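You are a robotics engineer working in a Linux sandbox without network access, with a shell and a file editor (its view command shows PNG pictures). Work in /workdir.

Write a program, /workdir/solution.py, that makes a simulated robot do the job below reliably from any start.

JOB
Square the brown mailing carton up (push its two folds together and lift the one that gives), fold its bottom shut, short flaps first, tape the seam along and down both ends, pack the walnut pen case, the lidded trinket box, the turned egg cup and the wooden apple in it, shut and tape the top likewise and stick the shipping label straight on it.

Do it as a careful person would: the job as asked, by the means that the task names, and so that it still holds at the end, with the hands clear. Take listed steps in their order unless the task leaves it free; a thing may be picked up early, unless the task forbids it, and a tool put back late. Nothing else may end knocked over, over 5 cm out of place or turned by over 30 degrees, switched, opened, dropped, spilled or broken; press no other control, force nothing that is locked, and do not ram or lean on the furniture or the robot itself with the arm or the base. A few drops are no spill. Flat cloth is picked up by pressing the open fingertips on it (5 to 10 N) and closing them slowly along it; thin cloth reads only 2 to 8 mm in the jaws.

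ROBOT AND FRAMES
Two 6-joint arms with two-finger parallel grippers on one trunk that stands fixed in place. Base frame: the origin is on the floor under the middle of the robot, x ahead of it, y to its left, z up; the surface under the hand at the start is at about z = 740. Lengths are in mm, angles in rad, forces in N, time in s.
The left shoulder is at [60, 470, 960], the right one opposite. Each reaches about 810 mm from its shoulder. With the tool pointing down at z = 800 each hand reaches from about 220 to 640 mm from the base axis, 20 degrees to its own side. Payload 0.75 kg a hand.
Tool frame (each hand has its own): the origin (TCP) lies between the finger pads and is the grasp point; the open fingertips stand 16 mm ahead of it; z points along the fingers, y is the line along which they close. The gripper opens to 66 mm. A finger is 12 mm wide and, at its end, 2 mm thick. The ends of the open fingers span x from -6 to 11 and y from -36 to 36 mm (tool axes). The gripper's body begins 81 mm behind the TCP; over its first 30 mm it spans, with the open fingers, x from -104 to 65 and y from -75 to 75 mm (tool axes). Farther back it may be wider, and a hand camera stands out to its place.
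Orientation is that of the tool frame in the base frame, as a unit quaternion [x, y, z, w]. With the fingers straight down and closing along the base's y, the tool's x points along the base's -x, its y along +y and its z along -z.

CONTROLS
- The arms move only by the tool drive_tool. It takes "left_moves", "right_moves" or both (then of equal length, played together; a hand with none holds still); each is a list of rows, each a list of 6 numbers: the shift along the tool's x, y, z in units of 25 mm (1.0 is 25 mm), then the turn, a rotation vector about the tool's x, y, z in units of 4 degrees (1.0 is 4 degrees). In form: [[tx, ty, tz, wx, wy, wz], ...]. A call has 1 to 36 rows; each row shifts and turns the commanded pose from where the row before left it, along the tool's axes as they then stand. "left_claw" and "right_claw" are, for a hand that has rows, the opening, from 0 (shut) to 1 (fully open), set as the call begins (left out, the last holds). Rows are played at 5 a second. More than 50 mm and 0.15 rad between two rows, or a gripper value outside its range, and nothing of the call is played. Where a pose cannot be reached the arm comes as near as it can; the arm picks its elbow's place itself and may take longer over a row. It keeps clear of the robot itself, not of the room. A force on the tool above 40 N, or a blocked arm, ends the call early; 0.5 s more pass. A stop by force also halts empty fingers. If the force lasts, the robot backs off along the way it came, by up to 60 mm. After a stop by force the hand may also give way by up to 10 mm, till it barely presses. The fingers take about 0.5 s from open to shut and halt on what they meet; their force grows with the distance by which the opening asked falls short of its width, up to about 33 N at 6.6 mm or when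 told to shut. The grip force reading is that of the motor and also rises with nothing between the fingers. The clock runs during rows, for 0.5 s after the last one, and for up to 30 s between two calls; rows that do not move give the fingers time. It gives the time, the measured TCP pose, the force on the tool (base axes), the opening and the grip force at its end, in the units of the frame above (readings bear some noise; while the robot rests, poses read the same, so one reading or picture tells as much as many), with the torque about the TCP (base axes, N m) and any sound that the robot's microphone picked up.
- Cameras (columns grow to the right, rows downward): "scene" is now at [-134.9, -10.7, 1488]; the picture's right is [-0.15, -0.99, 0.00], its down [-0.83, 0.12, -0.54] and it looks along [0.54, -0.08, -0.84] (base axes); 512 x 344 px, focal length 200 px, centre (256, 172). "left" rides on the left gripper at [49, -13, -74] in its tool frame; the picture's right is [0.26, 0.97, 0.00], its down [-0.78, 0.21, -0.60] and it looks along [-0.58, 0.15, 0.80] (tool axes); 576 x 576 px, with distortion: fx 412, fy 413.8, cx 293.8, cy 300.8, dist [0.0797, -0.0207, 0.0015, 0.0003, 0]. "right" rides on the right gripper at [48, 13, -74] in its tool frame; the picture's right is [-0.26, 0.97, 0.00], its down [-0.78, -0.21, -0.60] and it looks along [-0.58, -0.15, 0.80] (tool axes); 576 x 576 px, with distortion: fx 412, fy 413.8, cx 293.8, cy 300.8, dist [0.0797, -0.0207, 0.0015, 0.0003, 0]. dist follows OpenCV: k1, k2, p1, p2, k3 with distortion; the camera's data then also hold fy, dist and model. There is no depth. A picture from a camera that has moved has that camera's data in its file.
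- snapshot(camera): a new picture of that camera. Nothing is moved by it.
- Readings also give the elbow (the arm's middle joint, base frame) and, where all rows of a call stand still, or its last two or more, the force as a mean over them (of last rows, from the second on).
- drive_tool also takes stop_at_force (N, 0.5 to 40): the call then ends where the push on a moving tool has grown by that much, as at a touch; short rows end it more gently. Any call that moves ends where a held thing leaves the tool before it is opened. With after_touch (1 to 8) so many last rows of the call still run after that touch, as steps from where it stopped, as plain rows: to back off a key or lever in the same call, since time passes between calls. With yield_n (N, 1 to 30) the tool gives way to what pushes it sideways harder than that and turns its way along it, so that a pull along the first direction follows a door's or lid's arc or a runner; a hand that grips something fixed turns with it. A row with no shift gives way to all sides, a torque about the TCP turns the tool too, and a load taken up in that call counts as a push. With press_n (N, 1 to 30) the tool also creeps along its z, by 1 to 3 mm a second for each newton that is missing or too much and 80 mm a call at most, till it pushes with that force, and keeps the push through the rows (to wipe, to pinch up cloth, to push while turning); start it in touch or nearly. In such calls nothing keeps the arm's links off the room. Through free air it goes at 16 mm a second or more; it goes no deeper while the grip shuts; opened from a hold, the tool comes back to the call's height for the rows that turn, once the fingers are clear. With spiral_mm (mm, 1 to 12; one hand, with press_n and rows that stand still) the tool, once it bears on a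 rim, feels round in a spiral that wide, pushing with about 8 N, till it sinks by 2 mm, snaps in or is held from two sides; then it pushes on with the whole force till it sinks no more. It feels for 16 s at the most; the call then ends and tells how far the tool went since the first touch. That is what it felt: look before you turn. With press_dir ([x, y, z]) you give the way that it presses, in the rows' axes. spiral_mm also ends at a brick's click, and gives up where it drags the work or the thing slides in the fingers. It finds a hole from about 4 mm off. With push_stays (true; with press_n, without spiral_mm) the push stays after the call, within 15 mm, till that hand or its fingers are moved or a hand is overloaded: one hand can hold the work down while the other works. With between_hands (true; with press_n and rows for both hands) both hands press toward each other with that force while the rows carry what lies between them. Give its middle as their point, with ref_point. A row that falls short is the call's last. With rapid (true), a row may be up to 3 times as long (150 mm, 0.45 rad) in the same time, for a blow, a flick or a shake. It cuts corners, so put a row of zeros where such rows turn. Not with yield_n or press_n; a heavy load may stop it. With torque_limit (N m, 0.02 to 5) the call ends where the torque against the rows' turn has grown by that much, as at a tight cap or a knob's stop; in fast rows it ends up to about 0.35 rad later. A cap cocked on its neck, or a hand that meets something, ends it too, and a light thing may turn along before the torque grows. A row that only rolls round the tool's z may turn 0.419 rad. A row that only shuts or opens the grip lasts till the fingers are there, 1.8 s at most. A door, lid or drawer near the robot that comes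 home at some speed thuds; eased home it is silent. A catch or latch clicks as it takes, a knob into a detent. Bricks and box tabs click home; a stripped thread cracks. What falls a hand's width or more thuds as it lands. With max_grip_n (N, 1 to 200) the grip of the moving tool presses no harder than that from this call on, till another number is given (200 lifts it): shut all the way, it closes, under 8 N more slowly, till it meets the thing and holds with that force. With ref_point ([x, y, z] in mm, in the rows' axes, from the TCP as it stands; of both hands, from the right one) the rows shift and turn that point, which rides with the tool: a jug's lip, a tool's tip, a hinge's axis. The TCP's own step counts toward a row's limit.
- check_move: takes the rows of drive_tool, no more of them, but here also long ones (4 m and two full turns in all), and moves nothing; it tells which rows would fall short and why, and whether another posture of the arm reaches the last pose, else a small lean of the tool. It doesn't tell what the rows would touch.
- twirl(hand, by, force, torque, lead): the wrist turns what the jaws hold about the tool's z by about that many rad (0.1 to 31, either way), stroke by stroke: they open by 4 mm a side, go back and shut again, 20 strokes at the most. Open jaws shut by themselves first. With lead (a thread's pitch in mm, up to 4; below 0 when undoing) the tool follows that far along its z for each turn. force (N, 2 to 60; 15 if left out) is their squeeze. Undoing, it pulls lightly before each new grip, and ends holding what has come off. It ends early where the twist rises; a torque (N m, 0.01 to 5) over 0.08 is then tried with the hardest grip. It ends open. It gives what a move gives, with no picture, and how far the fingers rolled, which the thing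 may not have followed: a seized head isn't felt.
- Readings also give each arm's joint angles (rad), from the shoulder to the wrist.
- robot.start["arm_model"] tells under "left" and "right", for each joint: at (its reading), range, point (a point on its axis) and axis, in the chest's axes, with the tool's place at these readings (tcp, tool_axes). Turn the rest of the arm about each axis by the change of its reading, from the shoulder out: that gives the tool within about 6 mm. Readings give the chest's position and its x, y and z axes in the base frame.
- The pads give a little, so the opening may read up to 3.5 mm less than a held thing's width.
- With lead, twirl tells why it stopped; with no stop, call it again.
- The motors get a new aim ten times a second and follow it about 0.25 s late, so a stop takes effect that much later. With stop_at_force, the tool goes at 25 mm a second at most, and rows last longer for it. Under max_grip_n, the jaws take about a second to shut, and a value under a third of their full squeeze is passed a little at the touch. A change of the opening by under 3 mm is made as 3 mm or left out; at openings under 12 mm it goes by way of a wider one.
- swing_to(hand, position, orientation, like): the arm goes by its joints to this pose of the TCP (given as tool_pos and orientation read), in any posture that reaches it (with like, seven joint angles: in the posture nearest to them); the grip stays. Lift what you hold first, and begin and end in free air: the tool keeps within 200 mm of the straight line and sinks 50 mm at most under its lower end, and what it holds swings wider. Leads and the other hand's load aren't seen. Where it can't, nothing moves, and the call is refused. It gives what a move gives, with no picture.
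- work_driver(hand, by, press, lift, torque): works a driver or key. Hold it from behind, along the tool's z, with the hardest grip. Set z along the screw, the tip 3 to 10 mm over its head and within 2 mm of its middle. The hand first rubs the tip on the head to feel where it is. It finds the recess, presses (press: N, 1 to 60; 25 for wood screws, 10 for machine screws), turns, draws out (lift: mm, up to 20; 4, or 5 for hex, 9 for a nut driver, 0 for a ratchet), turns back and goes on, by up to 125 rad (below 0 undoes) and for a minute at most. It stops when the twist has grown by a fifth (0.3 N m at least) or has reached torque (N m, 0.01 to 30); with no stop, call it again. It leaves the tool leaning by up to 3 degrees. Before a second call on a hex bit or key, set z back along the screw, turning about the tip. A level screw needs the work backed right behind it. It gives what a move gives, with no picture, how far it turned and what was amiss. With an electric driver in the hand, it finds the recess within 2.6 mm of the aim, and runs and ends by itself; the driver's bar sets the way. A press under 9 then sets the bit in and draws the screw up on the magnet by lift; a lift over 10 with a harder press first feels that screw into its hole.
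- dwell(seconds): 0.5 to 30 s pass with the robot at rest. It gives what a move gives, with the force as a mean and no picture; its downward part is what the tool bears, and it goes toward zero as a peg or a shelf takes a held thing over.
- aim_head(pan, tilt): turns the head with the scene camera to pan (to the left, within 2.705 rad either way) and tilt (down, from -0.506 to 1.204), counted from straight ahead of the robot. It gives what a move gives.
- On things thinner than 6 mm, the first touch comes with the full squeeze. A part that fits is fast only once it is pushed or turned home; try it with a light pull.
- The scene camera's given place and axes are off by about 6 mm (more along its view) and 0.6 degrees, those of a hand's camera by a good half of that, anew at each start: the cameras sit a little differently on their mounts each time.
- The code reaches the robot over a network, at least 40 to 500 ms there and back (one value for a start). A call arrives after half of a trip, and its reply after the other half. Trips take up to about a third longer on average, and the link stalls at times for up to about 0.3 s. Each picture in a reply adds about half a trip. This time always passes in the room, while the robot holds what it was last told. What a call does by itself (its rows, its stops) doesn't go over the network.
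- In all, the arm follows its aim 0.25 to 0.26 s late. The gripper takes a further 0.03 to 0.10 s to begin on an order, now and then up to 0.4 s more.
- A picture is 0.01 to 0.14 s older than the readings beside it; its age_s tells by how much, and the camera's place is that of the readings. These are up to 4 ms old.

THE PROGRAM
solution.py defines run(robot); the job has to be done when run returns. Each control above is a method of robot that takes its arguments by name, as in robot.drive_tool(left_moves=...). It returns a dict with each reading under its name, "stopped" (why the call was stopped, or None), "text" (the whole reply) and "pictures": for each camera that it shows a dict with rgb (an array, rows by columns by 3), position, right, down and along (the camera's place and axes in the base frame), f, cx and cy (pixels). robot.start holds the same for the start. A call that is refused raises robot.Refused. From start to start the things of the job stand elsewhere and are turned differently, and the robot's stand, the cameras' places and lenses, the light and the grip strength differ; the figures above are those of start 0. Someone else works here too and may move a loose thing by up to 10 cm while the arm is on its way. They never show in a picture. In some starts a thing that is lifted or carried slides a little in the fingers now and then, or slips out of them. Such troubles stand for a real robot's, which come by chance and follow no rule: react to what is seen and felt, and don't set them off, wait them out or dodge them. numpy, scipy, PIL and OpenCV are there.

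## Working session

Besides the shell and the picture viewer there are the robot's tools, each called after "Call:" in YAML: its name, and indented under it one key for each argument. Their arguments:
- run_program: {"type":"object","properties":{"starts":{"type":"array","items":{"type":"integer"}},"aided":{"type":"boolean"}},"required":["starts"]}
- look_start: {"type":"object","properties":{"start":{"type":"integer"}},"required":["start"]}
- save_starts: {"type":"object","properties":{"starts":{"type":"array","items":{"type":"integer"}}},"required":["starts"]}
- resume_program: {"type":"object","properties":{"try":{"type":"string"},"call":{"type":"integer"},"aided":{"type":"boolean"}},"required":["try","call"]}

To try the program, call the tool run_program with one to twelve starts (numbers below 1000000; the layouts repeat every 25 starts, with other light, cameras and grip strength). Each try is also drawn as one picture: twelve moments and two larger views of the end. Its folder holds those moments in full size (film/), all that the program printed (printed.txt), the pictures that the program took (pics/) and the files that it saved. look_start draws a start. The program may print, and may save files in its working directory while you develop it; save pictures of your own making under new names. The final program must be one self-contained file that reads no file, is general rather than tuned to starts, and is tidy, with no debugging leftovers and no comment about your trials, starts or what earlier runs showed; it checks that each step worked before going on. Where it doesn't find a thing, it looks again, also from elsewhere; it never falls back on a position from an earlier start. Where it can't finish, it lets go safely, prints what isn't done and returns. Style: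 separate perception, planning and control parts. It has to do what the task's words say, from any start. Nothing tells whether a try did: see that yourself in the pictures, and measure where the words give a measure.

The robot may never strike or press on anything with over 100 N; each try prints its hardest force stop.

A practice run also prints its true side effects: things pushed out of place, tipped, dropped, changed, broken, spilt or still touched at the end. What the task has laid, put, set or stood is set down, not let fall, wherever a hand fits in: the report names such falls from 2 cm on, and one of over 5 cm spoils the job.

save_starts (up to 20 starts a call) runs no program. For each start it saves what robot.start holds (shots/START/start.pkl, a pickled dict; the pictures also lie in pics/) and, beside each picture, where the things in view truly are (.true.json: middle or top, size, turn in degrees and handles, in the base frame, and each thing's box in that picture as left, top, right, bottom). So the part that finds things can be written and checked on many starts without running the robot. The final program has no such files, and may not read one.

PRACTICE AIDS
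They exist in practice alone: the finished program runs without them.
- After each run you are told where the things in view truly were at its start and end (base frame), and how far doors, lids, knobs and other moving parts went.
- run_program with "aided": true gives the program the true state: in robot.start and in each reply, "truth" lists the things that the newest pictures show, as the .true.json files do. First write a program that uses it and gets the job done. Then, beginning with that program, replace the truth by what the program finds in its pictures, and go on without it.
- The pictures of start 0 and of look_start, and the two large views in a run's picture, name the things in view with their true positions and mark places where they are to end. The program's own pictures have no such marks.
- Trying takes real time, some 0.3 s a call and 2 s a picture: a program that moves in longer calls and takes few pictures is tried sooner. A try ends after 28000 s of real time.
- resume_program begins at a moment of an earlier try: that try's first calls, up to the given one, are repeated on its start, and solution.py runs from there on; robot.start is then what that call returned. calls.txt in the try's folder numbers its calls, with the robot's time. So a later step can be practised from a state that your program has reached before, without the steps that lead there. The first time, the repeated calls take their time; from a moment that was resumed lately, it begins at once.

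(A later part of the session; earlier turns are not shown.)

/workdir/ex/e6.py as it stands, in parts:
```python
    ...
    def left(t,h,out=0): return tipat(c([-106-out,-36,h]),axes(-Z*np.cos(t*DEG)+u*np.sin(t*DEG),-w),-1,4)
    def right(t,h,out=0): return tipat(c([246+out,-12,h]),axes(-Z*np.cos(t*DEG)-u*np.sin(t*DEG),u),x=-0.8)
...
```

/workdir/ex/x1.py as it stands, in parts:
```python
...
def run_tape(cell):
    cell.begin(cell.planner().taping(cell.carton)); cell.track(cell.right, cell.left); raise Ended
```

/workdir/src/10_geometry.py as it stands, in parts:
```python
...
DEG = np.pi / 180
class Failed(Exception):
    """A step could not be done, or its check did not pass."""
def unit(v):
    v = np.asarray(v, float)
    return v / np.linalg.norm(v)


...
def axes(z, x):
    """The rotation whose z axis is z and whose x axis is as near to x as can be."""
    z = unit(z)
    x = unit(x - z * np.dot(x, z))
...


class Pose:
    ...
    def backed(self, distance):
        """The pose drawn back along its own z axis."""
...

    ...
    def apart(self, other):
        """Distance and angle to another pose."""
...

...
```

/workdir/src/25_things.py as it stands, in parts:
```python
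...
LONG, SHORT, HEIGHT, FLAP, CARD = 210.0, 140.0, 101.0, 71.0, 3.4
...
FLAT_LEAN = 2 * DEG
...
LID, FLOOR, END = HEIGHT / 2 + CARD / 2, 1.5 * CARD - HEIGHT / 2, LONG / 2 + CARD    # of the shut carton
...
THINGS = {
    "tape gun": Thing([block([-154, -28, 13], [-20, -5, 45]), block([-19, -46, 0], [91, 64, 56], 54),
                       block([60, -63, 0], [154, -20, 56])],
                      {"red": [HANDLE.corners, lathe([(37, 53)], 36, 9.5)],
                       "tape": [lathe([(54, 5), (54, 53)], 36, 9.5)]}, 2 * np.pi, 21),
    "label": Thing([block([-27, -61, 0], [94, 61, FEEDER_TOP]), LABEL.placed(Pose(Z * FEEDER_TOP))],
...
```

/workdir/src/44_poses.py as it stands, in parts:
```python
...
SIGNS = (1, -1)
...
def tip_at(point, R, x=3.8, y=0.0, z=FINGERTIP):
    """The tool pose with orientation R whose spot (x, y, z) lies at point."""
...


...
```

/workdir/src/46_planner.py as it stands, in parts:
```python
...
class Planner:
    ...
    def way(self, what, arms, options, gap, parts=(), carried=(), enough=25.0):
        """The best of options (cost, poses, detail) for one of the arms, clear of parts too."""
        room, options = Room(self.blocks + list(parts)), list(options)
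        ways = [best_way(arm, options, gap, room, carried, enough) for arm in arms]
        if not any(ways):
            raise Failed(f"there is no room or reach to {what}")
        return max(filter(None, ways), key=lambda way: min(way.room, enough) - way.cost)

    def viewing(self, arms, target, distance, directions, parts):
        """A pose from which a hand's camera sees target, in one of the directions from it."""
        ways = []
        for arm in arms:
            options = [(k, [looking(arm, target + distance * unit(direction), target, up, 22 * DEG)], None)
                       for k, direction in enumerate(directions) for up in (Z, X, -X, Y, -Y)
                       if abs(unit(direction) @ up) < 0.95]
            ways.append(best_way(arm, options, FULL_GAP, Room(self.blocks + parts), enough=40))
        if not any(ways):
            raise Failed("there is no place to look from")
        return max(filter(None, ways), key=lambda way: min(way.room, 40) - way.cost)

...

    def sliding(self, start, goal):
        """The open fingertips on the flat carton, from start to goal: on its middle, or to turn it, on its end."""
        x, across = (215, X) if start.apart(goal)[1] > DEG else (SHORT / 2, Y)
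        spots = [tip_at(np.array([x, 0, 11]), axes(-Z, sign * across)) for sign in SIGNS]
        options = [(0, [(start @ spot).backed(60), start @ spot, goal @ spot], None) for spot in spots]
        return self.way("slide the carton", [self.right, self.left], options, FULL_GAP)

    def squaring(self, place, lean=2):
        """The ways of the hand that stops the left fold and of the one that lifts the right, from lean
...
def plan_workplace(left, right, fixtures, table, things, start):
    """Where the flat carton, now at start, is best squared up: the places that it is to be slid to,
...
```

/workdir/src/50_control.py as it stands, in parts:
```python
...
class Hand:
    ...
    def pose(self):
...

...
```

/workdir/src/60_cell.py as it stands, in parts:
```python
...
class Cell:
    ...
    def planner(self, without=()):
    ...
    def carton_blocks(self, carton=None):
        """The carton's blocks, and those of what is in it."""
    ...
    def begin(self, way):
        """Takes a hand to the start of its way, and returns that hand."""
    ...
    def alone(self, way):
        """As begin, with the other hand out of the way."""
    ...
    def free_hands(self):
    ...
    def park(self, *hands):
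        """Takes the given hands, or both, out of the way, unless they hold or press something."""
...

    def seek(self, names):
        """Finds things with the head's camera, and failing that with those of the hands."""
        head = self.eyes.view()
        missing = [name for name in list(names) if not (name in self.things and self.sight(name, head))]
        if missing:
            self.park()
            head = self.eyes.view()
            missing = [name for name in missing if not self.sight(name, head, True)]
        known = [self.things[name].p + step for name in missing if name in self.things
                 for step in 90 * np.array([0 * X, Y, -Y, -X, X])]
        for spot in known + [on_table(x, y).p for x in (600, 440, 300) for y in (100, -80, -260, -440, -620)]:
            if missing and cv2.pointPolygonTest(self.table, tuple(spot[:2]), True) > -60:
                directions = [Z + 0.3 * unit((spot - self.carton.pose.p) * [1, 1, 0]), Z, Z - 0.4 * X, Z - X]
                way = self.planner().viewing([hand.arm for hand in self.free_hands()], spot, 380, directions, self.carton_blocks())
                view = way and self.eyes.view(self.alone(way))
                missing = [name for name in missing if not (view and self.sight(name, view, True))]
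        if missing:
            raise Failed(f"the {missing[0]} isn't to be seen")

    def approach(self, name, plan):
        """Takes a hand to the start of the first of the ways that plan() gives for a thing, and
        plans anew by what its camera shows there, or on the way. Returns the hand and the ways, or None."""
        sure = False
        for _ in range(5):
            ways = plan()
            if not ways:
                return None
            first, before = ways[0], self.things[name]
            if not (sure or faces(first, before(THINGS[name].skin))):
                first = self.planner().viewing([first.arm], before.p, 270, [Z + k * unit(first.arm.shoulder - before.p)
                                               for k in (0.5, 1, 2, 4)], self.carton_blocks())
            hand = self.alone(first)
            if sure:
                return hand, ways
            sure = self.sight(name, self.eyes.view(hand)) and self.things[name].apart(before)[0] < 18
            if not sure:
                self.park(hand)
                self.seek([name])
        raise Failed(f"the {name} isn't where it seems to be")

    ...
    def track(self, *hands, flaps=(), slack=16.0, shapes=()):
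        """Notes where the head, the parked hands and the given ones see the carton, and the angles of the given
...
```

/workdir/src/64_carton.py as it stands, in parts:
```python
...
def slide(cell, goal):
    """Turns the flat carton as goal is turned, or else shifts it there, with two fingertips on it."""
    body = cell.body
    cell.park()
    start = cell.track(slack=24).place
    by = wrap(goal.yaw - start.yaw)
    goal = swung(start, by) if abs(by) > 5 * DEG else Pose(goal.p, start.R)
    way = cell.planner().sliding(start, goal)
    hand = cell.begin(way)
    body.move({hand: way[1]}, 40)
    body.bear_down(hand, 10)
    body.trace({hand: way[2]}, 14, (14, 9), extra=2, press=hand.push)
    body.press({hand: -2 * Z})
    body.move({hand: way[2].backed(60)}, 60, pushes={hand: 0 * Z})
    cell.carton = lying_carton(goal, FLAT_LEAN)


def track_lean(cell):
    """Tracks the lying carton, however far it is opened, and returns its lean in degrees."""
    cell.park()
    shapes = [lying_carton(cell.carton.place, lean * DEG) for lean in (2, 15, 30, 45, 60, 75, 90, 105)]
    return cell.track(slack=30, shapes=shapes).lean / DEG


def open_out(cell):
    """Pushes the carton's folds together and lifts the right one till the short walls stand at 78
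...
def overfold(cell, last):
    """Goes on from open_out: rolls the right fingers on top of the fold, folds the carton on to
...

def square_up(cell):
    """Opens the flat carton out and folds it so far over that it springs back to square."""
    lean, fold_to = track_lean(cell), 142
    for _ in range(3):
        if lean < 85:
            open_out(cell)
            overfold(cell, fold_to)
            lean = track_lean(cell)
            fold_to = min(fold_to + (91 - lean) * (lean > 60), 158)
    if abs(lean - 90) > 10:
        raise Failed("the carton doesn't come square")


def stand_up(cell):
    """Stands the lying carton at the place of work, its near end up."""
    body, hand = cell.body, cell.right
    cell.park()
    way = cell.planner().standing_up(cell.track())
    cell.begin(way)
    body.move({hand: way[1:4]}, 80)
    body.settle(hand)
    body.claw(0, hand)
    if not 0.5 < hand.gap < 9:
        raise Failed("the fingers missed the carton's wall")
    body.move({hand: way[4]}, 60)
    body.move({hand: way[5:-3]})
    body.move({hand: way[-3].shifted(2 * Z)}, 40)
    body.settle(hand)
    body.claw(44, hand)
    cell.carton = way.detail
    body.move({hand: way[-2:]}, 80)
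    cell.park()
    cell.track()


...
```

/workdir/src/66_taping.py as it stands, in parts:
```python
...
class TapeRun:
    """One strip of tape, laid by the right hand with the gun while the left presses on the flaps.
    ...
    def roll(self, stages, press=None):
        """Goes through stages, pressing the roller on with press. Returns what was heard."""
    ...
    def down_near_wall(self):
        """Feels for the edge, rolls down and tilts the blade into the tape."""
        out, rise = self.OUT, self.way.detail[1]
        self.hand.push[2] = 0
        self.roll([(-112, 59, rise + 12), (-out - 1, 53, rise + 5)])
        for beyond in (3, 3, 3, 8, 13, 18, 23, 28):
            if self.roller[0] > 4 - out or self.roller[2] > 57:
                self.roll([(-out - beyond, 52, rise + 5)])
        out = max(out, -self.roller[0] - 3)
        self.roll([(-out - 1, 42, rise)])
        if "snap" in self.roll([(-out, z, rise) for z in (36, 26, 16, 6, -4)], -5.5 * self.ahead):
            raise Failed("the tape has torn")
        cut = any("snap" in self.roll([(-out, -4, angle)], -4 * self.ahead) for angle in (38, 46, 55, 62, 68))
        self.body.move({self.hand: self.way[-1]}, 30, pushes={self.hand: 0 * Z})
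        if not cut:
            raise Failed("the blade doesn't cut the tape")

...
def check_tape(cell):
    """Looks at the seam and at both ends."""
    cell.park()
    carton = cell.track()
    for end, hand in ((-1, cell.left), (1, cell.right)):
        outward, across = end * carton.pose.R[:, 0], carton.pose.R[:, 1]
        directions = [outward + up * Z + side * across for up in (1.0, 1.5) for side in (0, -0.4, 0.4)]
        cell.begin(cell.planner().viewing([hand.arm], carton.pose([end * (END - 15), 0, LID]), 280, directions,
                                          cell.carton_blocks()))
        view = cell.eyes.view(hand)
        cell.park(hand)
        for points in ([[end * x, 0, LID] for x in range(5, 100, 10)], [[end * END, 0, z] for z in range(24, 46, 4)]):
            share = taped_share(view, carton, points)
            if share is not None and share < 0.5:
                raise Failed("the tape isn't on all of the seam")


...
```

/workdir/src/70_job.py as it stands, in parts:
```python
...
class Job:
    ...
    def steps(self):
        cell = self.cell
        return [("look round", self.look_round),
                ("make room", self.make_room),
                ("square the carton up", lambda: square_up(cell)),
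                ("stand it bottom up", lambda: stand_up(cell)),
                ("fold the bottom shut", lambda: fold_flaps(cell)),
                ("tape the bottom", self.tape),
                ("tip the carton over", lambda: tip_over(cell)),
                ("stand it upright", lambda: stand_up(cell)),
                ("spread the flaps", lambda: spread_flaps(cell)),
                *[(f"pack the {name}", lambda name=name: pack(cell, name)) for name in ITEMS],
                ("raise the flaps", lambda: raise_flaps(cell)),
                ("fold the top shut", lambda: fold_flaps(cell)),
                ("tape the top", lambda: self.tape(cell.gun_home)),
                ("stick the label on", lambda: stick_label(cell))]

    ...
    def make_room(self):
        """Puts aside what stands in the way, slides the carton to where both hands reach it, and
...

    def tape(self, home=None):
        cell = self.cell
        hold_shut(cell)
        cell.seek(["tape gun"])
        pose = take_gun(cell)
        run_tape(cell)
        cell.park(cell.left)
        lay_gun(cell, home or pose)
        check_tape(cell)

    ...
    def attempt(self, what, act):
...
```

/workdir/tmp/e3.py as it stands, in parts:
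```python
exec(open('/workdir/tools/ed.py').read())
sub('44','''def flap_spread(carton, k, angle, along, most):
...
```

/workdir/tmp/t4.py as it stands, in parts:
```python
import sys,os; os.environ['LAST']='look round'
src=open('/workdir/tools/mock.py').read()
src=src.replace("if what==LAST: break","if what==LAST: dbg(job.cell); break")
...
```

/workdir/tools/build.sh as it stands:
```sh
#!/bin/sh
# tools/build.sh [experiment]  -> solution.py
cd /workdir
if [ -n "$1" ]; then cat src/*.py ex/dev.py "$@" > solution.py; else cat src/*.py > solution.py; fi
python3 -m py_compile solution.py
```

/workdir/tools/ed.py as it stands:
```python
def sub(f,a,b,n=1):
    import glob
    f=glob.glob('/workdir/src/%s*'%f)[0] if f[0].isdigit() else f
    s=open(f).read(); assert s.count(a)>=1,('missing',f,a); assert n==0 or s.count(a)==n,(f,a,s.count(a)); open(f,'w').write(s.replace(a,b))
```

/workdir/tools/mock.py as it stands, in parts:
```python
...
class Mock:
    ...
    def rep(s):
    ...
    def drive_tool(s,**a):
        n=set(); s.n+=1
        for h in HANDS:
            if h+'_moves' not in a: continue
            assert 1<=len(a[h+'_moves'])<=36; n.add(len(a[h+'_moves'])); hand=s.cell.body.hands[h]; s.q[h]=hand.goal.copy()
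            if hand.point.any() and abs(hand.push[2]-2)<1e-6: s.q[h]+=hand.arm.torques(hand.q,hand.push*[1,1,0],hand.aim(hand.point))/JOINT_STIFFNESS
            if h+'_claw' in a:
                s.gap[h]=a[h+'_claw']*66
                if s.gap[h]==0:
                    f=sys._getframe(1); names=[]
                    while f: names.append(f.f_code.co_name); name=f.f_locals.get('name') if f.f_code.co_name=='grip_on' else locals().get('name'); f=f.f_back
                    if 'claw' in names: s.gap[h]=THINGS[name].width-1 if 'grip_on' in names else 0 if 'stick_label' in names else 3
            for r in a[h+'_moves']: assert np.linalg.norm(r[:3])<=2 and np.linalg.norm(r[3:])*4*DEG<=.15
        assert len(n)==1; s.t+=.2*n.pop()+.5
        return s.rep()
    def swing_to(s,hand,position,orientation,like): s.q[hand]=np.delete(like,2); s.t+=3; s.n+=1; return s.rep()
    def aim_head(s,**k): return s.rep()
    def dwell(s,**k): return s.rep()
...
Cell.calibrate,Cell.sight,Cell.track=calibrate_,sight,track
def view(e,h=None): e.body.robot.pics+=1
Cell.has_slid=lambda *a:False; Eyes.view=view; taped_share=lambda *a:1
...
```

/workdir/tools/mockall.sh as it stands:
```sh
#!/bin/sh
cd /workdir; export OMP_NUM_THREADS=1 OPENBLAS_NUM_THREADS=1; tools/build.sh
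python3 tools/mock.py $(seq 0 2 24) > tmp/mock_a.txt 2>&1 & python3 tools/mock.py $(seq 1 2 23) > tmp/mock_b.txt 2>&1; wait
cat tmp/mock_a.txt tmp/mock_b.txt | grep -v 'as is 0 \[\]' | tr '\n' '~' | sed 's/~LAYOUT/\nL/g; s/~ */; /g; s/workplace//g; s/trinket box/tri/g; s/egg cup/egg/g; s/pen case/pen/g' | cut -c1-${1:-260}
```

```bash
cd /workdir && python3 - <<'E'
exec(open('tools/ed.py').read())
sub('66','''        cut = any("snap" in self.roll([(-out, -4, angle)], -4 * self.ahead) for angle in (38, 46, 55, 62, 68))
''','''        cut = any("snap" in self.roll([(-out, -4, angle)], -force * self.ahead)
                  for angle, force in ((38, 4), (46, 4), (55, 4), (62, 4), (68, 4), (60, 7), (70, 7)))
''')
sub('70','run_tape(cell)','TapeRun(cell).lay()')
sub('46','''        """A pose from which a hand's camera sees target, in one of the directions from it."""''','''        """A pose, if there is one, from which a hand's camera sees target, in one of the directions from it."""''')
sub('46','''        if not any(ways):
            raise Failed("there is no place to look from")
        return max(filter(None, ways), key=lambda way: min(way.room, 40) - way.cost)''','''        return max(filter(None, ways), key=lambda way: min(way.room, 40) - way.cost, default=None)''')
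sub('60','''    def seek(self, names):''','''    def look_at(self, hands, target, distance, directions):
        """A view of target from the camera of one of the hands, or None if none gets there."""
        way = self.planner().viewing([hand.arm for hand in hands], target, distance, directions, self.carton_blocks())
        return way and self.eyes.view(self.alone(way))

    def seek(self, names):''')
sub('60','''                way = self.planner().viewing([hand.arm for hand in self.free_hands()], spot, 380, directions, self.carton_blocks())
                view = way and self.eyes.view(self.alone(way))
''','''                view = self.look_at(self.free_hands(), spot, 380, directions)
''')
sub('60','''                first = self.planner().viewing([first.arm], before.p, 270, [Z + k * unit(first.arm.shoulder - before.p)
                                               for k in (0.5, 1, 2, 4)], self.carton_blocks())
''','''                directions = [Z + k * unit(first.arm.shoulder - before.p) for k in (0.5, 1, 2, 4)]
                first = self.planner().viewing([first.arm], before.p, 270, directions, self.carton_blocks()) or first
''')
sub('66','''        cell.begin(cell.planner().viewing([hand.arm], carton.pose([end * (END - 15), 0, LID]), 280, directions,
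                                          cell.carton_blocks()))
        view = cell.eyes.view(hand)
''','''        view = cell.look_at([hand], carton.pose([end * (END - 15), 0, LID]), 280, directions) or cell.eyes.view()
''')
sub('tools/mock.py',"        assert len(n)==1; s.t+=.2*n.pop()+.5\n        return s.rep()","""        assert len(n)==1; s.t+=.2*n.pop()+.5
        f=sys._getframe(1); names=[]
        while f: names.append(f.f_code.co_name); f=f.f_back
        return dict(s.rep(),heard='snap') if 'down_near_wall' in names and '<genexpr>' in names else s.rep()""")
sub('tools/mock.py',"def view(e,h=None): e.body.robot.pics+=1","def view(e,h=None): e.body.robot.pics+=1; return 1")
E
cat src/25_things.py | sed -n 1,175p
```

```text
# ======================================================================================
# Models of the things
# ======================================================================================

LONG, SHORT, HEIGHT, FLAP, CARD = 210.0, 140.0, 101.0, 71.0, 3.4
SQUARE = np.pi / 2


class Block:
    """A box-shaped solid: its middle's pose, its size and the radius of its upright edges."""

    def __init__(self, pose, size, rounding=0.0):
        self.pose, self.size, self.rounding = pose, np.array(size, float), rounding

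    @property
    def corners(self):
        return box_corners(self.pose, self.size)

    @property
    def skin(self):
        """Points all round its sides."""
        half = self.size / 2
        angles = np.linspace(0, 2 * np.pi, 13)[:-1]
        core = np.array([[x, y] for x in np.linspace(-1, 1, 7) for y in np.linspace(-1, 1, 7)
                         if max(abs(x), abs(y)) == 1]) * (half[:2] - self.rounding)
        ring = self.rounding * np.column_stack([np.cos(angles), np.sin(angles)])
        rim = np.unique(np.round((core[:, None] + ring).reshape(-1, 2)), axis=0)
        return self.pose([[x, y, z] for x, y in rim for z in (-half[2], 0, half[2])])

    def placed(self, pose):
        return Block(pose @ self.pose, self.size, self.rounding)


def block(low, high, rounding=0.0):
    low, high = np.array(low, float), np.array(high, float)
    return Block(Pose((low + high) / 2), high - low, rounding)


class Carton:
    """The carton. Its frame lies in the tube's middle, x along the long walls and z toward the
    end that is worked on. Walls 0 to 3 face -y, +x, +y and -x. lean is the short walls' angle
    to x; flaps holds the inward angles of the four flaps at the +z end, then at the other."""

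    def __init__(self, pose, lean=SQUARE, flaps=None):
        self.pose, self.lean = pose, lean
        self.flaps = np.zeros((2, 4)) if flaps is None else np.array(flaps, float)

    def placed(self, pose):
        return Carton(pose, self.lean, self.flaps)

    def wall(self, k):
        """The middle of a wall's inner face: x along the wall, y into the carton."""
        middle = (X * LONG / 2 if k % 2 else -rz(self.lean)[:, 0] * SHORT / 2) * (1 if k < 2 else -1)
        return self.pose @ Pose(middle, rz((self.lean if k % 2 else 0) + np.pi * (k // 2)))

    def hinge(self, k, end=0):
        """The middle of a flap's crease: x along it, y into the carton, z out of the tube."""
        return (self.wall(k) @ Pose(R=ry(np.pi * end))
                @ Pose([0, -CARD / 2, HEIGHT / 2 - 3.6 * (k % 2)]))

    def flap(self, k, end=0, angle=None):
        """As hinge, but with z along the flap."""
        return self.hinge(k, end) @ Pose(R=rx(-(self.flaps[end, k] if angle is None else angle)))

    def blocks(self, without=()):
        """The walls and flaps, without the given flaps of the end that is worked on."""
        parts = []
        for k, width in enumerate((LONG, SHORT) * 2):
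            tall = HEIGHT / 2 - 3.6 * (k % 2)
            wall = block([-width / 2 - 1, -CARD, -tall], [width / 2 + 1, 0, tall])
            sheet = block([2.5 - width / 2, -CARD / 2, 0], [width / 2 - 2.5, CARD / 2, FLAP + 0.3])
            parts.append(wall.placed(self.wall(k)))
            parts += [sheet.placed(self.flap(k, end)) for end in (0, 1) if end or k not in without]
        return parts

    def boxes(self, without=()):
        return np.array([part.corners for part in self.blocks(without)])

    def resting(self):
        """The carton moved up or down onto the table."""
        low = self.boxes(without=range(4))[..., 2].min()
        return self.placed(self.pose.shifted(Z * (TABLE - low)))

    def folded(self, degrees):
        """The carton with the flaps of the end that is worked on at these angles."""
        return Carton(self.pose, self.lean, [np.ones(4) * degrees * DEG, self.flaps[1]])

    @property
    def place(self):
        """Where a lying carton lies, as lying_carton takes it."""
        return on_table(*self.wall(0).p[:2], self.pose.yaw)

    def over(self):
        """The same carton, with the other end as the one that is worked on."""
        return Carton(self.pose @ Pose(R=rx(np.pi)), np.pi - self.lean, self.flaps[::-1, [2, 1, 0, 3]])


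def lying_carton(place, lean):
    """The carton on its front wall, with the bottom as the end that is worked on. place lies
    under that wall's middle, with x from the left fold to the right one and y to the top."""
    middle = [np.cos(lean) * SHORT / 2, 0, np.sin(lean) * SHORT / 2 + CARD]
    return Carton(place @ Pose(middle, rx(np.pi / 2)), lean)


FLAT_LEAN = 2 * DEG
FLAT_BOXES = lying_carton(Pose(), FLAT_LEAN).boxes()
FLAT_MIDDLE = np.array([SHORT / 2, 0, 5])
LID, FLOOR, END = HEIGHT / 2 + CARD / 2, 1.5 * CARD - HEIGHT / 2, LONG / 2 + CARD    # of the shut carton


def lathe(profile, x=0.0, y=0.0):
    """Points on a round solid, from (radius, height) pairs."""
    angles = np.arange(36) * np.pi / 18
    return np.array([[x + r * np.cos(a), y + r * np.sin(a), z] for r, z in profile for a in angles])


class Thing:
    """A loose thing, in a frame that lies on the table under its middle: the blocks that it
    fills, and what it looks like as {colour: convex solids}. symmetry is the least turn that
    leaves it the same (0 if round). It is gripped along its y, where it is width wide, at
    height hold and depth behind the fingertips."""

    def __init__(self, blocks, looks, symmetry=0.0, width=0.0, hold=0.0, depth=0.0):
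        self.blocks, self.looks, self.symmetry = blocks, looks, symmetry
        self.width, self.hold, self.depth = width, hold, depth
        self.skin = np.concatenate([part.skin for part in blocks])

    def blocks_at(self, pose):
        return [part.placed(pose) for part in self.blocks]


def round_item(width, height, colour, profiles, hold, depth):
    return Thing([block([-width / 2, -width / 2, 0], [width / 2, width / 2, height], width / 2)],
                 {colour: [lathe(profile) for profile in profiles]}, 0.0, width, hold, depth)


def blocks_of(things, without=()):
    """The blocks of things ({name: pose})."""
    return [part for name, pose in things.items() if name not in without for part in THINGS[name].blocks_at(pose)]


PEN_CASE = block([-72, -20, 0], [72, 20, 26])
LABEL, FEEDER_TOP = block([-50, -30, -0.2], [50, 30, 0]), 75.0
HANDLE = block([-153, -27, 15], [-24, -6, 43])
ROLLER, ROLLER_RADIUS = np.array([141.5, -50.7, 29.0]), 12.0
ROLL, ROLL_RADIUS = np.array([36, 9.5, 29.0]), 54.0
THINGS = {
    "tape gun": Thing([block([-154, -28, 13], [-20, -5, 45]), block([-19, -46, 0], [91, 64, 56], 54),
                       block([60, -63, 0], [154, -20, 56])],
                      {"red": [HANDLE.corners, lathe([(37, 53)], 36, 9.5)],
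                       "tape": [lathe([(54, 5), (54, 53)], 36, 9.5)]}, 2 * np.pi, 21),
    "label": Thing([block([-27, -61, 0], [94, 61, FEEDER_TOP]), LABEL.placed(Pose(Z * FEEDER_TOP))],
                   {"white": [LABEL.corners + Z * FEEDER_TOP]}, 2 * np.pi),
    "trinket box": round_item(52, 43, "purple", [[(25, 0), (26, 27), (23, 34), (4, 43)]], 22, 9),
    "apple": round_item(54, 41, "orange", [[(13, 0), (23, 7), (27, 19), (24, 31), (15, 38)]], 19, 8),
    "pen case": Thing([PEN_CASE], {"walnut": [PEN_CASE.corners]}, np.pi, 40, 19, 8),
    "egg cup": round_item(44, 42, "pale", [[(19, 0), (19, 4), (8, 14)], [(8, 12), (18, 24), (22, 42)]], 39, 13)}
ITEMS = ("pen case", "trinket box", "egg cup", "apple")
GUN = THINGS["tape gun"]

TABLE_TOP = block([-400, -1500, 600], [1500, 1500, TABLE])
STAND = [block([-400, -800, 770], [198, 800, 838]),      # what the robot keeps out of: its platform and shoulders
         *[block([60 - r, y - r, 826], [60 + r, y + r, top], 85) for y in (-470, 470) for r, top in ((115, 920), (85, 1000))]]
UNSEEN = block([0, -900, TABLE], [900, 900, 850])        # what things may fill till they are found


def backdrop(things):
    """The room behind the farthest of the things, where the board with the instructions leans."""
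    front = max([600.0] + [part.corners[:, 0].max() for part in blocks_of(things)]) + 35
    return block([0, -900, 0], [400, 900, 330]).placed(Pose([front, 0, TABLE], ry(20 * DEG)))
```

```bash
cd /workdir && python3 - <<'E'
exec(open('tools/ed.py').read())
sub('64','''    cell.park()
    start = cell.track(slack=24).place
    by =''','''    track_lean(cell)
    start = cell.carton.place
    by =''')
sub('64','''    way = cell.planner().sliding(start, goal)
''','''    way = cell.planner().sliding(start, goal, cell.carton.lean)
''')
sub('46','''    def sliding(self, start, goal):
        """The open fingertips on the flat carton, from start to goal: on its middle, or to turn it, on its end."""
        x, across = (215, X) if start.apart(goal)[1] > DEG else (SHORT / 2, Y)
        spots = [tip_at(np.array([x, 0, 11]), axes(-Z, sign * across)) for sign in SIGNS]
        options = [(0, [(start @ spot).backed(60), start @ spot, goal @ spot], None) for spot in spots]''','''    def sliding(self, start, goal, lean=FLAT_LEAN):
        """The open fingertips that press the carton flat and take it from start to goal: on its middle, or to
        turn it, on its end."""
        x, across = (75 + SHORT * np.cos(lean), X) if start.apart(goal)[1] > DEG else (SHORT / 2, Y)
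        spots = [tip_at(np.array([x, 0, 11]), axes(-Z, sign * across)) for sign in SIGNS]
        options = [(0, [(start @ spot).backed(55 + SHORT * np.sin(lean)), start @ spot, goal @ spot], None) for spot in spots]''')
sub('70','''            cell.park()
            start = cell.track(slack=24).place
            cell.seek(THINGS)
            places, room, loose = plan_workplace(cell.left.arm, cell.right.arm, cell.fixtures, cell.table, cell.things, start)''','''            track_lean(cell)
            cell.seek(THINGS)
            places, room, loose = plan_workplace(cell.left.arm, cell.right.arm, cell.fixtures, cell.table, cell.things,
                                                 cell.carton.place)''')
sub('70','''("square the carton up", lambda: square_up(cell)),''','''("square the carton up", self.square_up),''')
sub('70','''    def tape(self, home=None):''','''    def square_up(self):
        """Opens the flat carton out and folds it so far over that it springs back to square."""
        cell = self.cell
        lean, fold_to = track_lean(cell), 142
        for _ in range(3):
            if lean < 85:
                if lean < 50 and not self.attempt("reach the folds", lambda: cell.planner().squaring(cell.carton.place, lean)):
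                    self.make_room()
                open_out(cell)
                overfold(cell, fold_to)
                lean = track_lean(cell)
                fold_to = min(fold_to + (91 - lean) * (lean > 60), 158)
        if abs(lean - 90) > 10:
            raise Failed("the carton doesn't come square")

    def tape(self, home=None):''')
s=open('src/64_carton.py').read(); a=s.index('def square_up'); b=s.index('def stand_up'); open('src/64_carton.py','w').write(s[:a]+s[b:])
E
sed -n 1,175p src/34_finding.py; (timeout 570 tools/mockall.sh 150 2>&1 | tail -70)
```

```text
# ======================================================================================
# Perception: finding things
# ======================================================================================

WORK_AREA = np.array([[120.0, -850.0], [760.0, 520.0]])


def placed_looks(looks, pose):
    return {colour: [pose(points) for points in solids] for colour, solids in looks.items()}


def mean_under(image, mask):
    """The image's mean under the mask, for each place of that."""
    return cv2.matchTemplate(image, np.float32(mask / max(mask.sum(), 1)), cv2.TM_CCORR)


def search(view, looks, guess, yaws, area, avoid, least_seen=0.6):
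    """Yields, best first, the poses at which looks match the picture, and how well (up to 1). They
    differ from guess by a shift within area and a turn about the vertical by one of yaws. What
    is hidden doesn't count against a pose, as long as the share least_seen is in view."""
    points = guess(np.concatenate(sum(looks.values(), [])))
    z, extent = points[:, 2].mean(), np.linalg.norm(points - guess.p, axis=1).max()
    cell = np.clip(extent / 30, 2.0, 5.0)
    half = int((1.5 * extent + 20) / cell)
    low, high = np.array(area[0]) - half * cell, np.array(area[1]) + half * cell
    blocked, seen = view.from_above(avoid, z, low, high, cell)
    seen = np.float32(seen & (blocked == 0))
    layers = {colour: seen * view.from_above(np.clip(2 * view.likeness(colour), -1, 1), z, low, high, cell)[0]
              for colour in looks}
    rim, matches = np.ones((2 * int(9 / cell) + 1,) * 2, np.uint8), []
    for yaw in yaws:
        match = 0
        for colour, solids in placed_looks(looks, Pose(guess.p, rz(yaw) @ guess.R)).items():
            rays = [points - view.pose.p for points in solids]
            shadows = [view.pose.p + ray * (z - view.pose.p[2]) / np.minimum(ray[:, 2:], -1) for ray in rays]
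            inside = filled((2 * half + 1,) * 2, [(s - guess.p)[:, 1::-1] / cell + half for s in shadows])
            around = cv2.dilate(inside, rim, iterations=2) - cv2.dilate(inside, np.ones((3, 3)))
            within, without = (mean_under(layers[colour], mask)
                               / np.maximum(mean_under(seen, mask), least_seen) ** 0.7 for mask in (inside, around))
            match += np.minimum((within - without) / 2, np.minimum(within, -without) + 0.25) / len(looks)
        matches.append(match)
    best, turns = np.max(matches, axis=0), np.argmax(matches, axis=0)
    while best.max() > -1:
        peak = np.unravel_index(best.argmax(), best.shape)
        yield Pose([*(area[0] + cell * np.array(peak)), guess.p[2]], rz(yaws[turns[peak]]) @ guess.R), best[peak]
        cv2.circle(best, (int(peak[1]), int(peak[0])), int(extent / cell), -1.0, -1)


def fit_outlines(views, model, start, spread, slack, others=()):
    """Fits the numbers x, of which model(x) gives looks, to the views. slack (mm) is how far
    the first guess may be off; others are solids whose neighbourhood is left out. Returns x,
    its uncertainty, and the share of the expected outline that was found in place."""
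    start, avoid = np.r_[start, 0.0], [view.covered(others) for view in views]
    images, x = [{colour: view.likeness(colour) for colour in model(start[:-1])} for view in views], start
    for reach in (slack, slack / 2, slack / 4, 0):
        looks, outlines = model(x[:-1]), []
        middle = np.concatenate(sum(looks.values(), [])).mean(axis=0)
        for view, image, mask in zip(views, images, avoid):
            pixels = reach * view.focal[0] / np.linalg.norm(middle - view.pose.p) + (4 if view.hand else 2)
            noise = max(pixels / 4, 1.5 if view.hand else 0.5)
            outlines += [(Outline(view, solids, mask).snap(image[colour], pixels), colour, noise)
                         for colour, solids in looks.items()]

        def misses(x):    # the last number is how much the head's blur shrinks an outline
            looks = model(x[:-1])
            return np.concatenate([(o.misses(looks[colour]) - x[-1] * (o.view.hand is None)) / noise
                                   for o, colour, noise in outlines])

        x, error = robust_fit(misses, x, [*spread, 1.0], 1.0, start, rounds=3)
    expected = sum(outline.expected for outline, _, _ in outlines)
    return x[:-1], error[:-1], np.sum(np.abs(misses(x)) < 2) / max(expected, 8)


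def near(pose, distance):
    return pose.p[:2] + [[-distance], [distance]]


def find_on_table(view, looks, symmetry, guess=None, others=(), facing=0.0):
    """The pose of something that stands on the table, or None. It is sought near guess, if
    that is given, else all over the table, turned by at most a right angle from facing."""

    def fitted(pose):
        x, error, found = fit_outlines([view], lambda x: placed_looks(looks, on_table(*x)), [*pose.p[:2], pose.yaw],
                                       [15, 15, 0.15 if symmetry else 1e-6], 8, others)
        return (on_table(*x), found) if found > 0.3 and max(error[:2]) < 5 else (pose, 0.0)

    step, avoid, finds = 6 * DEG * bool(symmetry), view.covered(others), [(0.0, None)]
    if guess is None:
        guess, area, steps, least_seen = on_table(450, -150, facing), WORK_AREA, np.arange(-15, 15), 0.8
    else:
        unmoved, found = fitted(guess)
        if found > 0.6:
            return unmoved
        area, steps, least_seen = near(guess, 130), np.arange(-8, 9), 0.4
    for rough, match in itertools.islice(search(view, looks, guess, np.unique(steps * step), area, avoid, least_seen), 6):
        if match > 0.2:
            pose, match = next(search(view, looks, rough, np.unique(np.arange(-2, 3) * step / 2), near(rough, 20),
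                                      avoid, least_seen), (rough, 0))
            pose, found = fitted(pose)
            finds.append((match + found / 2, pose))
    merit, pose = max(finds, key=lambda find: find[0])
    return pose if merit > (1.05 if area is WORK_AREA else 0.8) else None


def fit_held(views, looks, tool, held, others=()):
    """The pose on the tool of a thing that may have slid or turned between the fingers, or None."""

    def changed(x):
        return held.turned(x[2] * Y, FINGERTIP * Z).shifted([x[0], 0, x[1]])

    fits = [fit_outlines(views, lambda x: placed_looks(looks, tool @ changed(x)), [0, slid, turned * DEG],
                         [6, 12, 0.25], 6, others) for slid in (0, 12) for turned in range(-72, 33, 8)]
    x, error, found = max(fits, key=lambda fit: fit[2])
    return changed(x) if found > 0.42 and max(error[:2]) < 3 else None


def fit_carton(views, carton, others=(), loose=(), slack=16.0):
    """The carton as the views show it, near the given one, or None. Of its flaps, the loose
    ones may stand at other angles, and so may its walls as long as neither end is shut."""

    def changed(x):
        flaps = carton.flaps.copy()
        flaps[0, list(loose)] = x[4:]
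        return Carton(Pose([*x[:2], carton.pose.p[2]], rz(x[2]) @ carton.pose.R), x[3], flaps).resting()

    start = np.r_[carton.pose.p[:2], 0, carton.lean, carton.flaps[0, list(loose)]]
    shears = carton.lean > 2 * FLAT_LEAN and carton.flaps[:, 0].max() < 80 * DEG
    spread = [slack, slack, 0.15, 0.008 * slack if shears else 1e-6] + [0.3] * len(loose)

    def fit(start):
        return fit_outlines(views, lambda x: {"card": list(changed(x).boxes())}, start, spread, slack, others)

    best = fit(start)
    for k in range(4, len(start)):
        other = max((fit(np.r_[best[0][:k], angle * DEG, best[0][k + 1:]]) for angle in (0, -22, -44, -66, -88)),
                    key=lambda each: each[2])
        best = other if other[2] > best[2] + 0.025 else best
    x, error, found = best
    return changed(x) if found > 0.55 and max(error[:2]) < 4 else None


def find_carton(view, shapes, others=()):
    """The carton, shaped and resting like one of the given ones but up to a hand's length from it."""
    best, top = None, 0.4
    for carton in shapes:
        pose, match = next(search(view, {"card": list(carton.placed(Pose()).boxes())}, carton.pose,
                                  np.arange(-8, 9) * 5 * DEG, near(carton.pose, 150), view.covered(others)), (None, 0))
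        if match > top:
            best, top = carton.placed(pose), match
    return best


def find_table(view):
    """The corners (x, y) of the blue table top."""
    low, cell = np.array([100.0, -1000.0]), 8.0
    layer, seen = view.from_above(view.likeness("table"), TABLE, low, [900, 700], cell)
    blue = cv2.morphologyEx(((layer > 0) & seen).astype(np.uint8), cv2.MORPH_OPEN, np.ones((3, 3)))
    count, labels, stats, _ = cv2.connectedComponentsWithStats(blue)
    large = [k for k in range(1, count) if stats[k, cv2.CC_STAT_AREA] > 0.15 * stats[1:, cv2.CC_STAT_AREA].max()]
    if not large:
        raise Failed("the table isn't to be seen")
    return cv2.boxPoints(cv2.minAreaRect((low + cell * np.argwhere(np.isin(labels, large))).astype(np.float32)))


def taped_share(view, carton, points):
    """The share of those points on the carton's seam that the view shows to be more orange than
    the card on both sides, or None if it shows too few of them."""
    pixels = view.project(carton.pose(np.array(points)[:, None] + np.outer([-9, 9, -46, 46], Y)))
    seen = np.all(view.holds(pixels) & (view.sample(view.hidden, pixels) == 0), axis=1)
    warmth = view.sample(view.warmth, pixels)[seen]
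    if seen.mean() < 0.5:
        return None
    return np.mean(warmth[:, :2].min(axis=1) > warmth[:, 2:].mean(axis=1) + 0.03)
LAYOUT 0;  [(428, -185, -87)] ['tri', 'apple', 'pen', 'egg'] 8s; HIT arms -5 hold_shut:2592<tape:2827; FAILED fold the top shut : there is no room or 
L 2;  [(420, -61, -96), (390, -140, -96)] ['apple', 'egg'] 6s; HIT arms -5 hold_shut:2592<tape:2827; rake (17, 35, -25); rake (17, 35, -25); FAILED fo
L 4;  as is 0 ['tri', 'apple', 'egg'] 1s; HIT arms -5 hold_shut:2592<tape:2827; rake (21, 35, -55); rake (21, 35, -55); FAILED fold the top shut : the
L 6;  as is 0 ['tri', 'apple', 'egg'] 1s; HIT arms -5 hold_shut:2592<tape:2827; FAILED fold the top shut : there is no room or reach to fold the long 
L 8;  [(389, -164, -83), (390, -110, -83)] ['tri', 'apple', 'pen', 'egg'] 3s; HIT arms -5 hold_shut:2592<tape:2827; FAILED fold the top shut : there i
L 10;  [(390, -110, -80)] ['tri', 'apple'] 1s; HIT arms -5 hold_shut:2592<tape:2827; FAILED fold the top shut : there is no room or reach to fold the 
L 12;  [(416, -96, -87)] ['apple', 'egg'] 1s; HIT arms -5 hold_shut:2592<tape:2827; rake (23, 35, -40); rake (23, 35, -40); FAILED fold the top shut :
L 14;  as is 0 ['apple', 'egg'] 1s; HIT arms -5 hold_shut:2592<tape:2827; rake (29, 35, -40); rake (29, 35, -40); FAILED fold the top shut : there is 
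L 16;  [(397, -251, -80)] ['tri', 'apple', 'pen', 'egg'] 3s; HIT arms -5 hold_shut:2592<tape:2827; FAILED fold the top shut : there is no room or reac
L 18;  [(364, -152, -98), (378, -140, -98)] ['tri', 'apple', 'pen', 'egg'] 3s; HIT arms -5 hold_shut:2592<tape:2827; FAILED fold the top shut : there 
L 20;  as is 0 ['tri', 'apple', 'pen', 'egg'] 1s; HIT arms -5 hold_shut:2592<tape:2827; FAILED fold the top shut : there is no room or reach to fold t
L 22;  [(390, -215, -89)] ['tape gun', 'tri', 'apple', 'pen', 'egg'] 4s; HIT right fixture -1 lay_gun:2214<put_aside:2283; HIT right fixture -5 lay_gu
L 24;  as is 0 ['tri', 'apple', 'egg'] 1s; HIT right label -7 move_item:2167<<genexpr>:2276; HIT right label -5 begin:1976<put_down:2173; HIT arms -5 
L 1;  [(409, -176, -87)] ['tri', 'apple', 'pen'] 5s; HIT arms -5 hold_shut:2592<tape:2827; FAILED fold the top shut : there is no room or reach to fol
L 3;  [(370, -106, -80), (390, -155, -80)] ['tape gun', 'apple', 'egg'] 11s; HIT arms -5 hold_shut:2592<tape:2827; rake (16, 25, -25); rake (16, 25, -
L 5;  [(393, -197, -82)] ['tri', 'apple', 'pen'] 4s; HIT arms -5 hold_shut:2592<tape:2827; FAILED fold the top shut : there is no room or reach to fol
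L 7;  [(385, -261, -84), (390, -200, -84)] ['tri', 'apple', 'pen', 'egg'] 5s; HIT arms -5 hold_shut:2592<tape:2827; FAILED fold the top shut : there i
L 9;  [(390, -170, -95)] ['tri', 'apple', 'egg'] 4s; HIT arms -5 hold_shut:2592<tape:2827; FAILED fold the top shut : there is no room or reach to fol
L 11;  [(417, -290, -80), (402, -200, -80)] ['tri', 'apple', 'pen', 'egg'] 6s; HIT arms -5 hold_shut:2592<tape:2827; FAILED fold the top shut : there 
L 13;  [(402, -140, -94)] ['tri', 'apple', 'egg'] 3s; rake (6, 52, -55); rake (6, 52, -55); HIT arms -5 hold_shut:2592<tape:2827; FAILED fold the top 
L 15;  [(382, -118, -90)] ['tri', 'apple', 'egg'] 3s; HIT arms -5 hold_shut:2592<tape:2827; FAILED fold the top shut : there is no room or reach to fo
L 17;  as is 0 ['tri', 'apple', 'pen'] 1s; HIT arms -5 hold_shut:2592<tape:2827; FAILED fold the top shut : there is no room or reach to fold the long
L 19;  [(402, -155, -82)] ['tape gun', 'tri', 'egg'] 5s; HIT arms -5 hold_shut:2592<tape:2827; rake (24, 45, -25); rake (24, 45, -25); FAILED fold the
L 21;  as is 0 ['tri', 'apple', 'egg'] 1s; HIT arms -5 hold_shut:2592<tape:2827; rake (20, 35, -25); rake (20, 35, -25); FAILED fold the top shut : th
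L 23;  [(392, -139, -91), (402, -110, -91)] ['apple', 'pen', 'egg'] 4s; HIT arms -5 hold_shut:2592<tape:2827; FAILED fold the top shut : there is no r
```

```bash
cd /workdir && cat tools/mock_more.py; WHY=1 python3 tools/mock.py -v 6 2>&1 | tail -12 | cut -c1-250; sed -n 1,175p src/42_routes.py
```

```text
def why(arm,poses,gap,blocks,carried=(),q=None):
    out=[]
    for P in poses:
        q=arm.joints(P,q)
        if q is None: out.append('far'); continue
        B=arm_balls(arm,q,hand_balls(gap,carried)); d=np.array([[Room([b]).clearance(x[None]) for x in B] for b in blocks]); i,j=np.unravel_index(d.argmin(),d.shape)
        out.append('sp%.0f q5 %.1f b%d/%d %.0f low%.0f'%(200*arm.spare(q),q[4],i,j,d[i,j],(B[18:37,2]-B[18:37,3]).min()-TABLE))
    print('     ',arm.name,' | '.join(out))
if os.environ.get('WHY'):
    _way=Planner.way
    def way(p,what,arms,options,gap,parts=(),carried=(),**k):
        options=list(options)
        try: return _way(p,what,arms,options,gap,parts,carried,**k)
        except Failed:
            if os.environ['WHY'] in what and 'ways:' not in where():
                print('   WHY',what,len(options),[tuple(b.pose.p[:2].round().astype(int).tolist()) for b in p.blocks])
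                for o in options[:int(os.environ.get('N',3))]:
                    for a in arms: why(a,o[1],gap,p.blocks+list(parts),carried)
            raise
    Planner.way=way
def picture(cell,im=None,extra=()):
    S=.36
    def px(p): p=np.array(p,float)[...,:2]; return np.stack([(450-p[...,1])*S,(820-p[...,0])*S],-1).astype(np.int32)
    im=np.full((int(680*S),int(1280*S),3),255,np.uint8); cv2.polylines(im,[px(cell.table)],True,(255,150,100))
    for b in cell.carton.blocks()+cell.fixtures: cv2.polylines(im,[cv2.convexHull(px(b.corners))],True,(0,120,200))
    for n,P in cell.things.items():
        for b in THINGS[n].blocks_at(P): cv2.polylines(im,[cv2.convexHull(px(b.skin))],True,{'pen':(20,50,90),'tri':(200,0,160),'egg':(0,180,180),'app':(0,140,0),'lab':(0,0,0),'tap':(0,0,255)}[n[:3]],2)
    for y in (470,-470): cv2.circle(im,tuple(px([60,y]).tolist()),int(600*S),(220,220,220))
    im[-1]=0; im[:,-1]=0; return im
TILES=[]
   pack the pen case calls 344 t659 cpu 1
   moving [('right', 16, [280.0, -440.0], 20), ('right', 12, [412.0, -56.0], 20)] 0.1s
   moving [('right', 16, [280.0, -440.0], 20), ('right', 12, [412.0, -56.0], 20)] 0.1s
   pack the trinket box calls 356 t685 cpu 0
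   moving [('right', 20, [320.0, -500.0], 8), ('right', 13, [397.0, -118.0], 8)] 0.1s
   moving [('right', 20, [320.0, -500.0], 8), ('right', 13, [397.0, -118.0], 8)] 0.1s
   pack the egg cup calls 368 t716 cpu 0
   moving [('right', 18, [560.0, -455.0], 14), ('right', 7, [351.0, -66.0], 14)] 0.2s
   moving [('right', 18, [560.0, -455.0], 14), ('right', 7, [351.0, -66.0], 14)] 0.2s
   pack the apple calls 380 t742 cpu 1
   raise the flaps calls 409 t796 cpu 0
  FAILED fold the top shut : there is no room or reach to fold the long flap @ <lambda>:2779 > fold_flaps:2551 > pin_flap:2561 > pushing_long:1462 > way:13 > way:1339
# ======================================================================================
# Planning: keeping clear
# ======================================================================================

# Balls (x, y, z, radius) that cover a finger, counted from its inner face, and the gripper's body.
FINGER_BALLS = np.array([[3.8, 2, 11, 5], [4, 4, 2, 9], [4, 7, -12, 13], [-7, 12, -28, 13],
                         [11, 12, -28, 13], [-15, 16, -45, 15], [15, 16, -45, 15],
                         [-8, 16, -68, 16], [8, 16, -68, 16]])
BODY_BALLS = np.array([[x, y, -92, 18] for x in (-20, 12) for y in (-62, -31, 0, 31, 62)]
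                      + [[x, y, -122, 25] for x in (-81, -53) for y in (-10, 10)]
                      + [[54, -10, -86, 19], [54, 10, -86, 19], [-10, 0, -122, 33],
                         [0, 0, -165, 38], [0, 0, -200, 40]])
FINGERS = 2 * len(FINGER_BALLS)


def balls_in(part):
    """Balls that cover a block."""
    radius = max(part.size.min() * 0.62, 14.0)
    counts = np.ceil(part.size / (1.62 * radius)).astype(int)
    grid = itertools.product(*[((np.arange(n) + 0.5) / n - 0.5) * s for n, s in zip(counts, part.size)])
    centres = part.pose(list(grid))
    return np.column_stack([centres, np.full(len(centres), radius)])


def hand_balls(gap, carried=()):
    """The gripper, and the blocks that it carries, as balls in the tool's frame."""
    finger = FINGER_BALLS + [0, gap / 2, 0, 0]
    return np.concatenate([finger, finger * [1, -1, 1, 1], BODY_BALLS, *map(balls_in, carried)])


def arm_balls(arm, q, balls):
    """The hand's balls and the links' in the room."""
    tool, points, _ = arm.chain(q)
    links = np.r_[np.linspace(points[0], points[2], 6)[3:], np.linspace(points[2], points[3], 8)[1:-1]]
    return np.r_[np.column_stack([tool(balls[:, :3]), balls[:, 3]]),
                 np.column_stack([links, np.full(len(links), 34.0)])]


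def dots(places):
    """Places as balls without a radius."""
    return np.pad(places, ((0, 0), (0, 1)))


def ball_gap(some, others):
    return np.min(cdist(some[:, :3], others[:, :3]) - some[:, 3:] - others[:, 3])


class Room:
    """What has to be kept clear of: blocks, and the balls of an arm."""

    def __init__(self, blocks, other=None):
        self.centres = np.array([part.pose.p for part in blocks])
        self.turns = np.array([part.pose.R for part in blocks])
        self.halves = np.array([part.size / 2 for part in blocks])
        self.rounding = np.array([[part.rounding] for part in blocks])
        self.other = other

    def clearance(self, balls):
        local = (balls[None, :, :3] - self.centres[:, None]) @ self.turns
        beyond = np.abs(local) - self.halves[:, None]
        x, y, z = beyond[..., 0] + self.rounding, beyond[..., 1] + self.rounding, beyond[..., 2]
        side = np.hypot(np.maximum(x, 0), np.maximum(y, 0)) + np.minimum(np.maximum(x, y), 0) - self.rounding
        distance = np.hypot(np.maximum(side, 0), np.maximum(z, 0)) + np.minimum(np.maximum(side, z), 0)
        least = np.min(distance - balls[:, 3])
        if self.other is not None:
            least = min(least, ball_gap(balls, self.other) - 10)
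        return least


def plan_route(arm, balls, start, goal, room, held=None, margin=22.0):
    """Sets of joint angles from start to goal between which the arm keeps clear. What it holds (name,
    pose on the tool) is kept upright; the gun on edge, as it would twist in the fingers if flat."""
    reach = np.array([600, 600, 450, 250, 250, 150.0])

    def clearance(q):
        leeway = 0.0
        if held:
            upright = arm.tool(q).R[2] @ held[1].R[:, 2]
            leeway = 0.55 - abs(upright) if held[0] == "tape gun" else upright - np.cos(35 * DEG)
        return min(room.clearance(arm_balls(arm, q, balls)), margin + 150 * leeway)

    def length(corners):
        return sum(np.linalg.norm((b - a) * reach) for a, b in zip(corners, corners[1:]))

    ends = [(q, clearance(q) - 2) for q in (start, goal)]

    def free(a, b):
        count = int(length([a, b]) / 14) + 2
        for k in sorted(range(1, count + 1), key=lambda k: (k < count, -(k & -k))):
            q = a + (b - a) * k / count
            if clearance(q) < min(margin, *[room + 0.1 * length([q, end]) for end, room in ends]):
                return False
        return True

    def ways_out(q):
        tool = arm.tool(q)
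        for back, up in ((0, 0), (50, 0), (0, 70), (60, 60), (0, 150), (120, 0), (50, 170), (30, 260)):
            out = arm.joints(tool.backed(back).shifted(Z * up), q)
            if back + up == 0:
                yield [q]
            elif arm.spare(out) > 0 and out[4] * np.sign(q[4]) > 0.2 and free(q, out):
                yield [q, out]

    def shortened(corners):
        kept = [0]
        while kept[-1] < len(corners) - 1:
            kept.append(next(k for k in range(len(corners) - 1, 0, -1)
                             if k == kept[-1] + 1 or free(corners[kept[-1]], corners[k])))
        return [corners[k] for k in kept]

    if free(start, goal):
        return [start, goal]
    trees = [list(ways_out(start)), list(ways_out(goal))]
    for first, last in sorted(itertools.product(*trees), key=lambda pair: length(pair[0] + pair[1][::-1])):
        if free(first[-1], last[-1]):
            return first + last[::-1]

    # Trees of ways grow from both ends, toward postures chosen by chance, till they meet.
    rng, found = np.random.default_rng(0), []
    for attempt in range(4000):
        tree, opposite = trees if attempt % 2 else trees[::-1]
        spread = np.array([0.5, 0.5, 0.5, 0.9, 0.7, 1.0]) * min(0.5 + attempt / 800, 1.5)
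        target = start + (goal - start) * rng.uniform() + spread * rng.normal(size=6) - [0, 0.3, 0, 0, 0, 0]
        branch = min(tree, key=lambda way: length([way[-1], target]))
        q = branch[-1] + (target - branch[-1]) * min(1, rng.uniform(60, 400) / length([branch[-1], target]))
        if arm.spare(q) > 0.02 and abs(q[4]) > 0.25 and free(branch[-1], q):
            tree.append(branch + [q])
            mate = min(opposite, key=lambda way: length([way[-1], q]))
            if free(q, mate[-1]):
                found.append(shortened((tree[-1] + mate[::-1])[::1 if attempt % 2 else -1]))
        if len(found) >= 5 or found and attempt > 600:
            return min(found, key=length)
    raise Failed(f"the {arm.name} arm finds no clear way to {np.round(arm.tool(goal).p)}")


class Way:
    """Poses that an arm's tool is to pass with the fingers gap apart. start holds the joint
    angles for the first one. room is the least distance (mm) on the way from an obstacle, from
    the end of the arm's reach, or between the gripper's body and the table."""

    def __init__(self, arm, poses, gap, balls, room, cost=0.0, detail=None):
        self.arm, self.poses, self.gap, self.cost, self.detail = arm, poses, gap, cost, detail
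        self.start, self.room, self.balls, chosen = None, -1000.0, [], None
        first = arm.joints(poses[0])
        for penalty in () if first is None else (0, 12):
            path = [other_wrist(first) if penalty else first]
            while len(path) < len(poses) and path[-1] is not None:
                path.append(arm.joints(poses[len(path)], path[-1]))
            if path[-1] is None:
                return
            if len(path) < 2 or np.abs(np.diff(path, axis=0)).max() < 1.3:
                spare = min(200 * min(min(arm.spare(q), abs(q[4]) - 0.15) for q in path), 60)
                if min(spare, 25) - penalty > min(self.room, 25):
                    chosen, self.start, self.room = path, path[0], spare
            if self.room > 13:
                break
        if self.room > 0:
            self.balls = [arm_balls(arm, q, balls) for q in chosen]
            body = np.concatenate([each[FINGERS:FINGERS + len(BODY_BALLS)] for each in self.balls])
            self.room = min(self.room, room.clearance(np.concatenate(self.balls)),
                            np.min(body[:, 2] - body[:, 3]) - TABLE)

    def __getitem__(self, index):
        return self.poses[index]


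def best_way(arm, options, gap, room, carried=(), enough=25.0):
    """Of options (cost, poses, detail), the way with the most room for its cost, or None."""
    best, top, balls = None, -np.inf, hand_balls(gap, carried)
    for cost, poses, detail in options:
        if enough - cost > top:
            way = Way(arm, poses, gap, balls, room, cost, detail)
            if way.room > 0 and min(way.room, enough) - cost > top:
                best, top = way, min(way.room, enough) - cost
    return best
```

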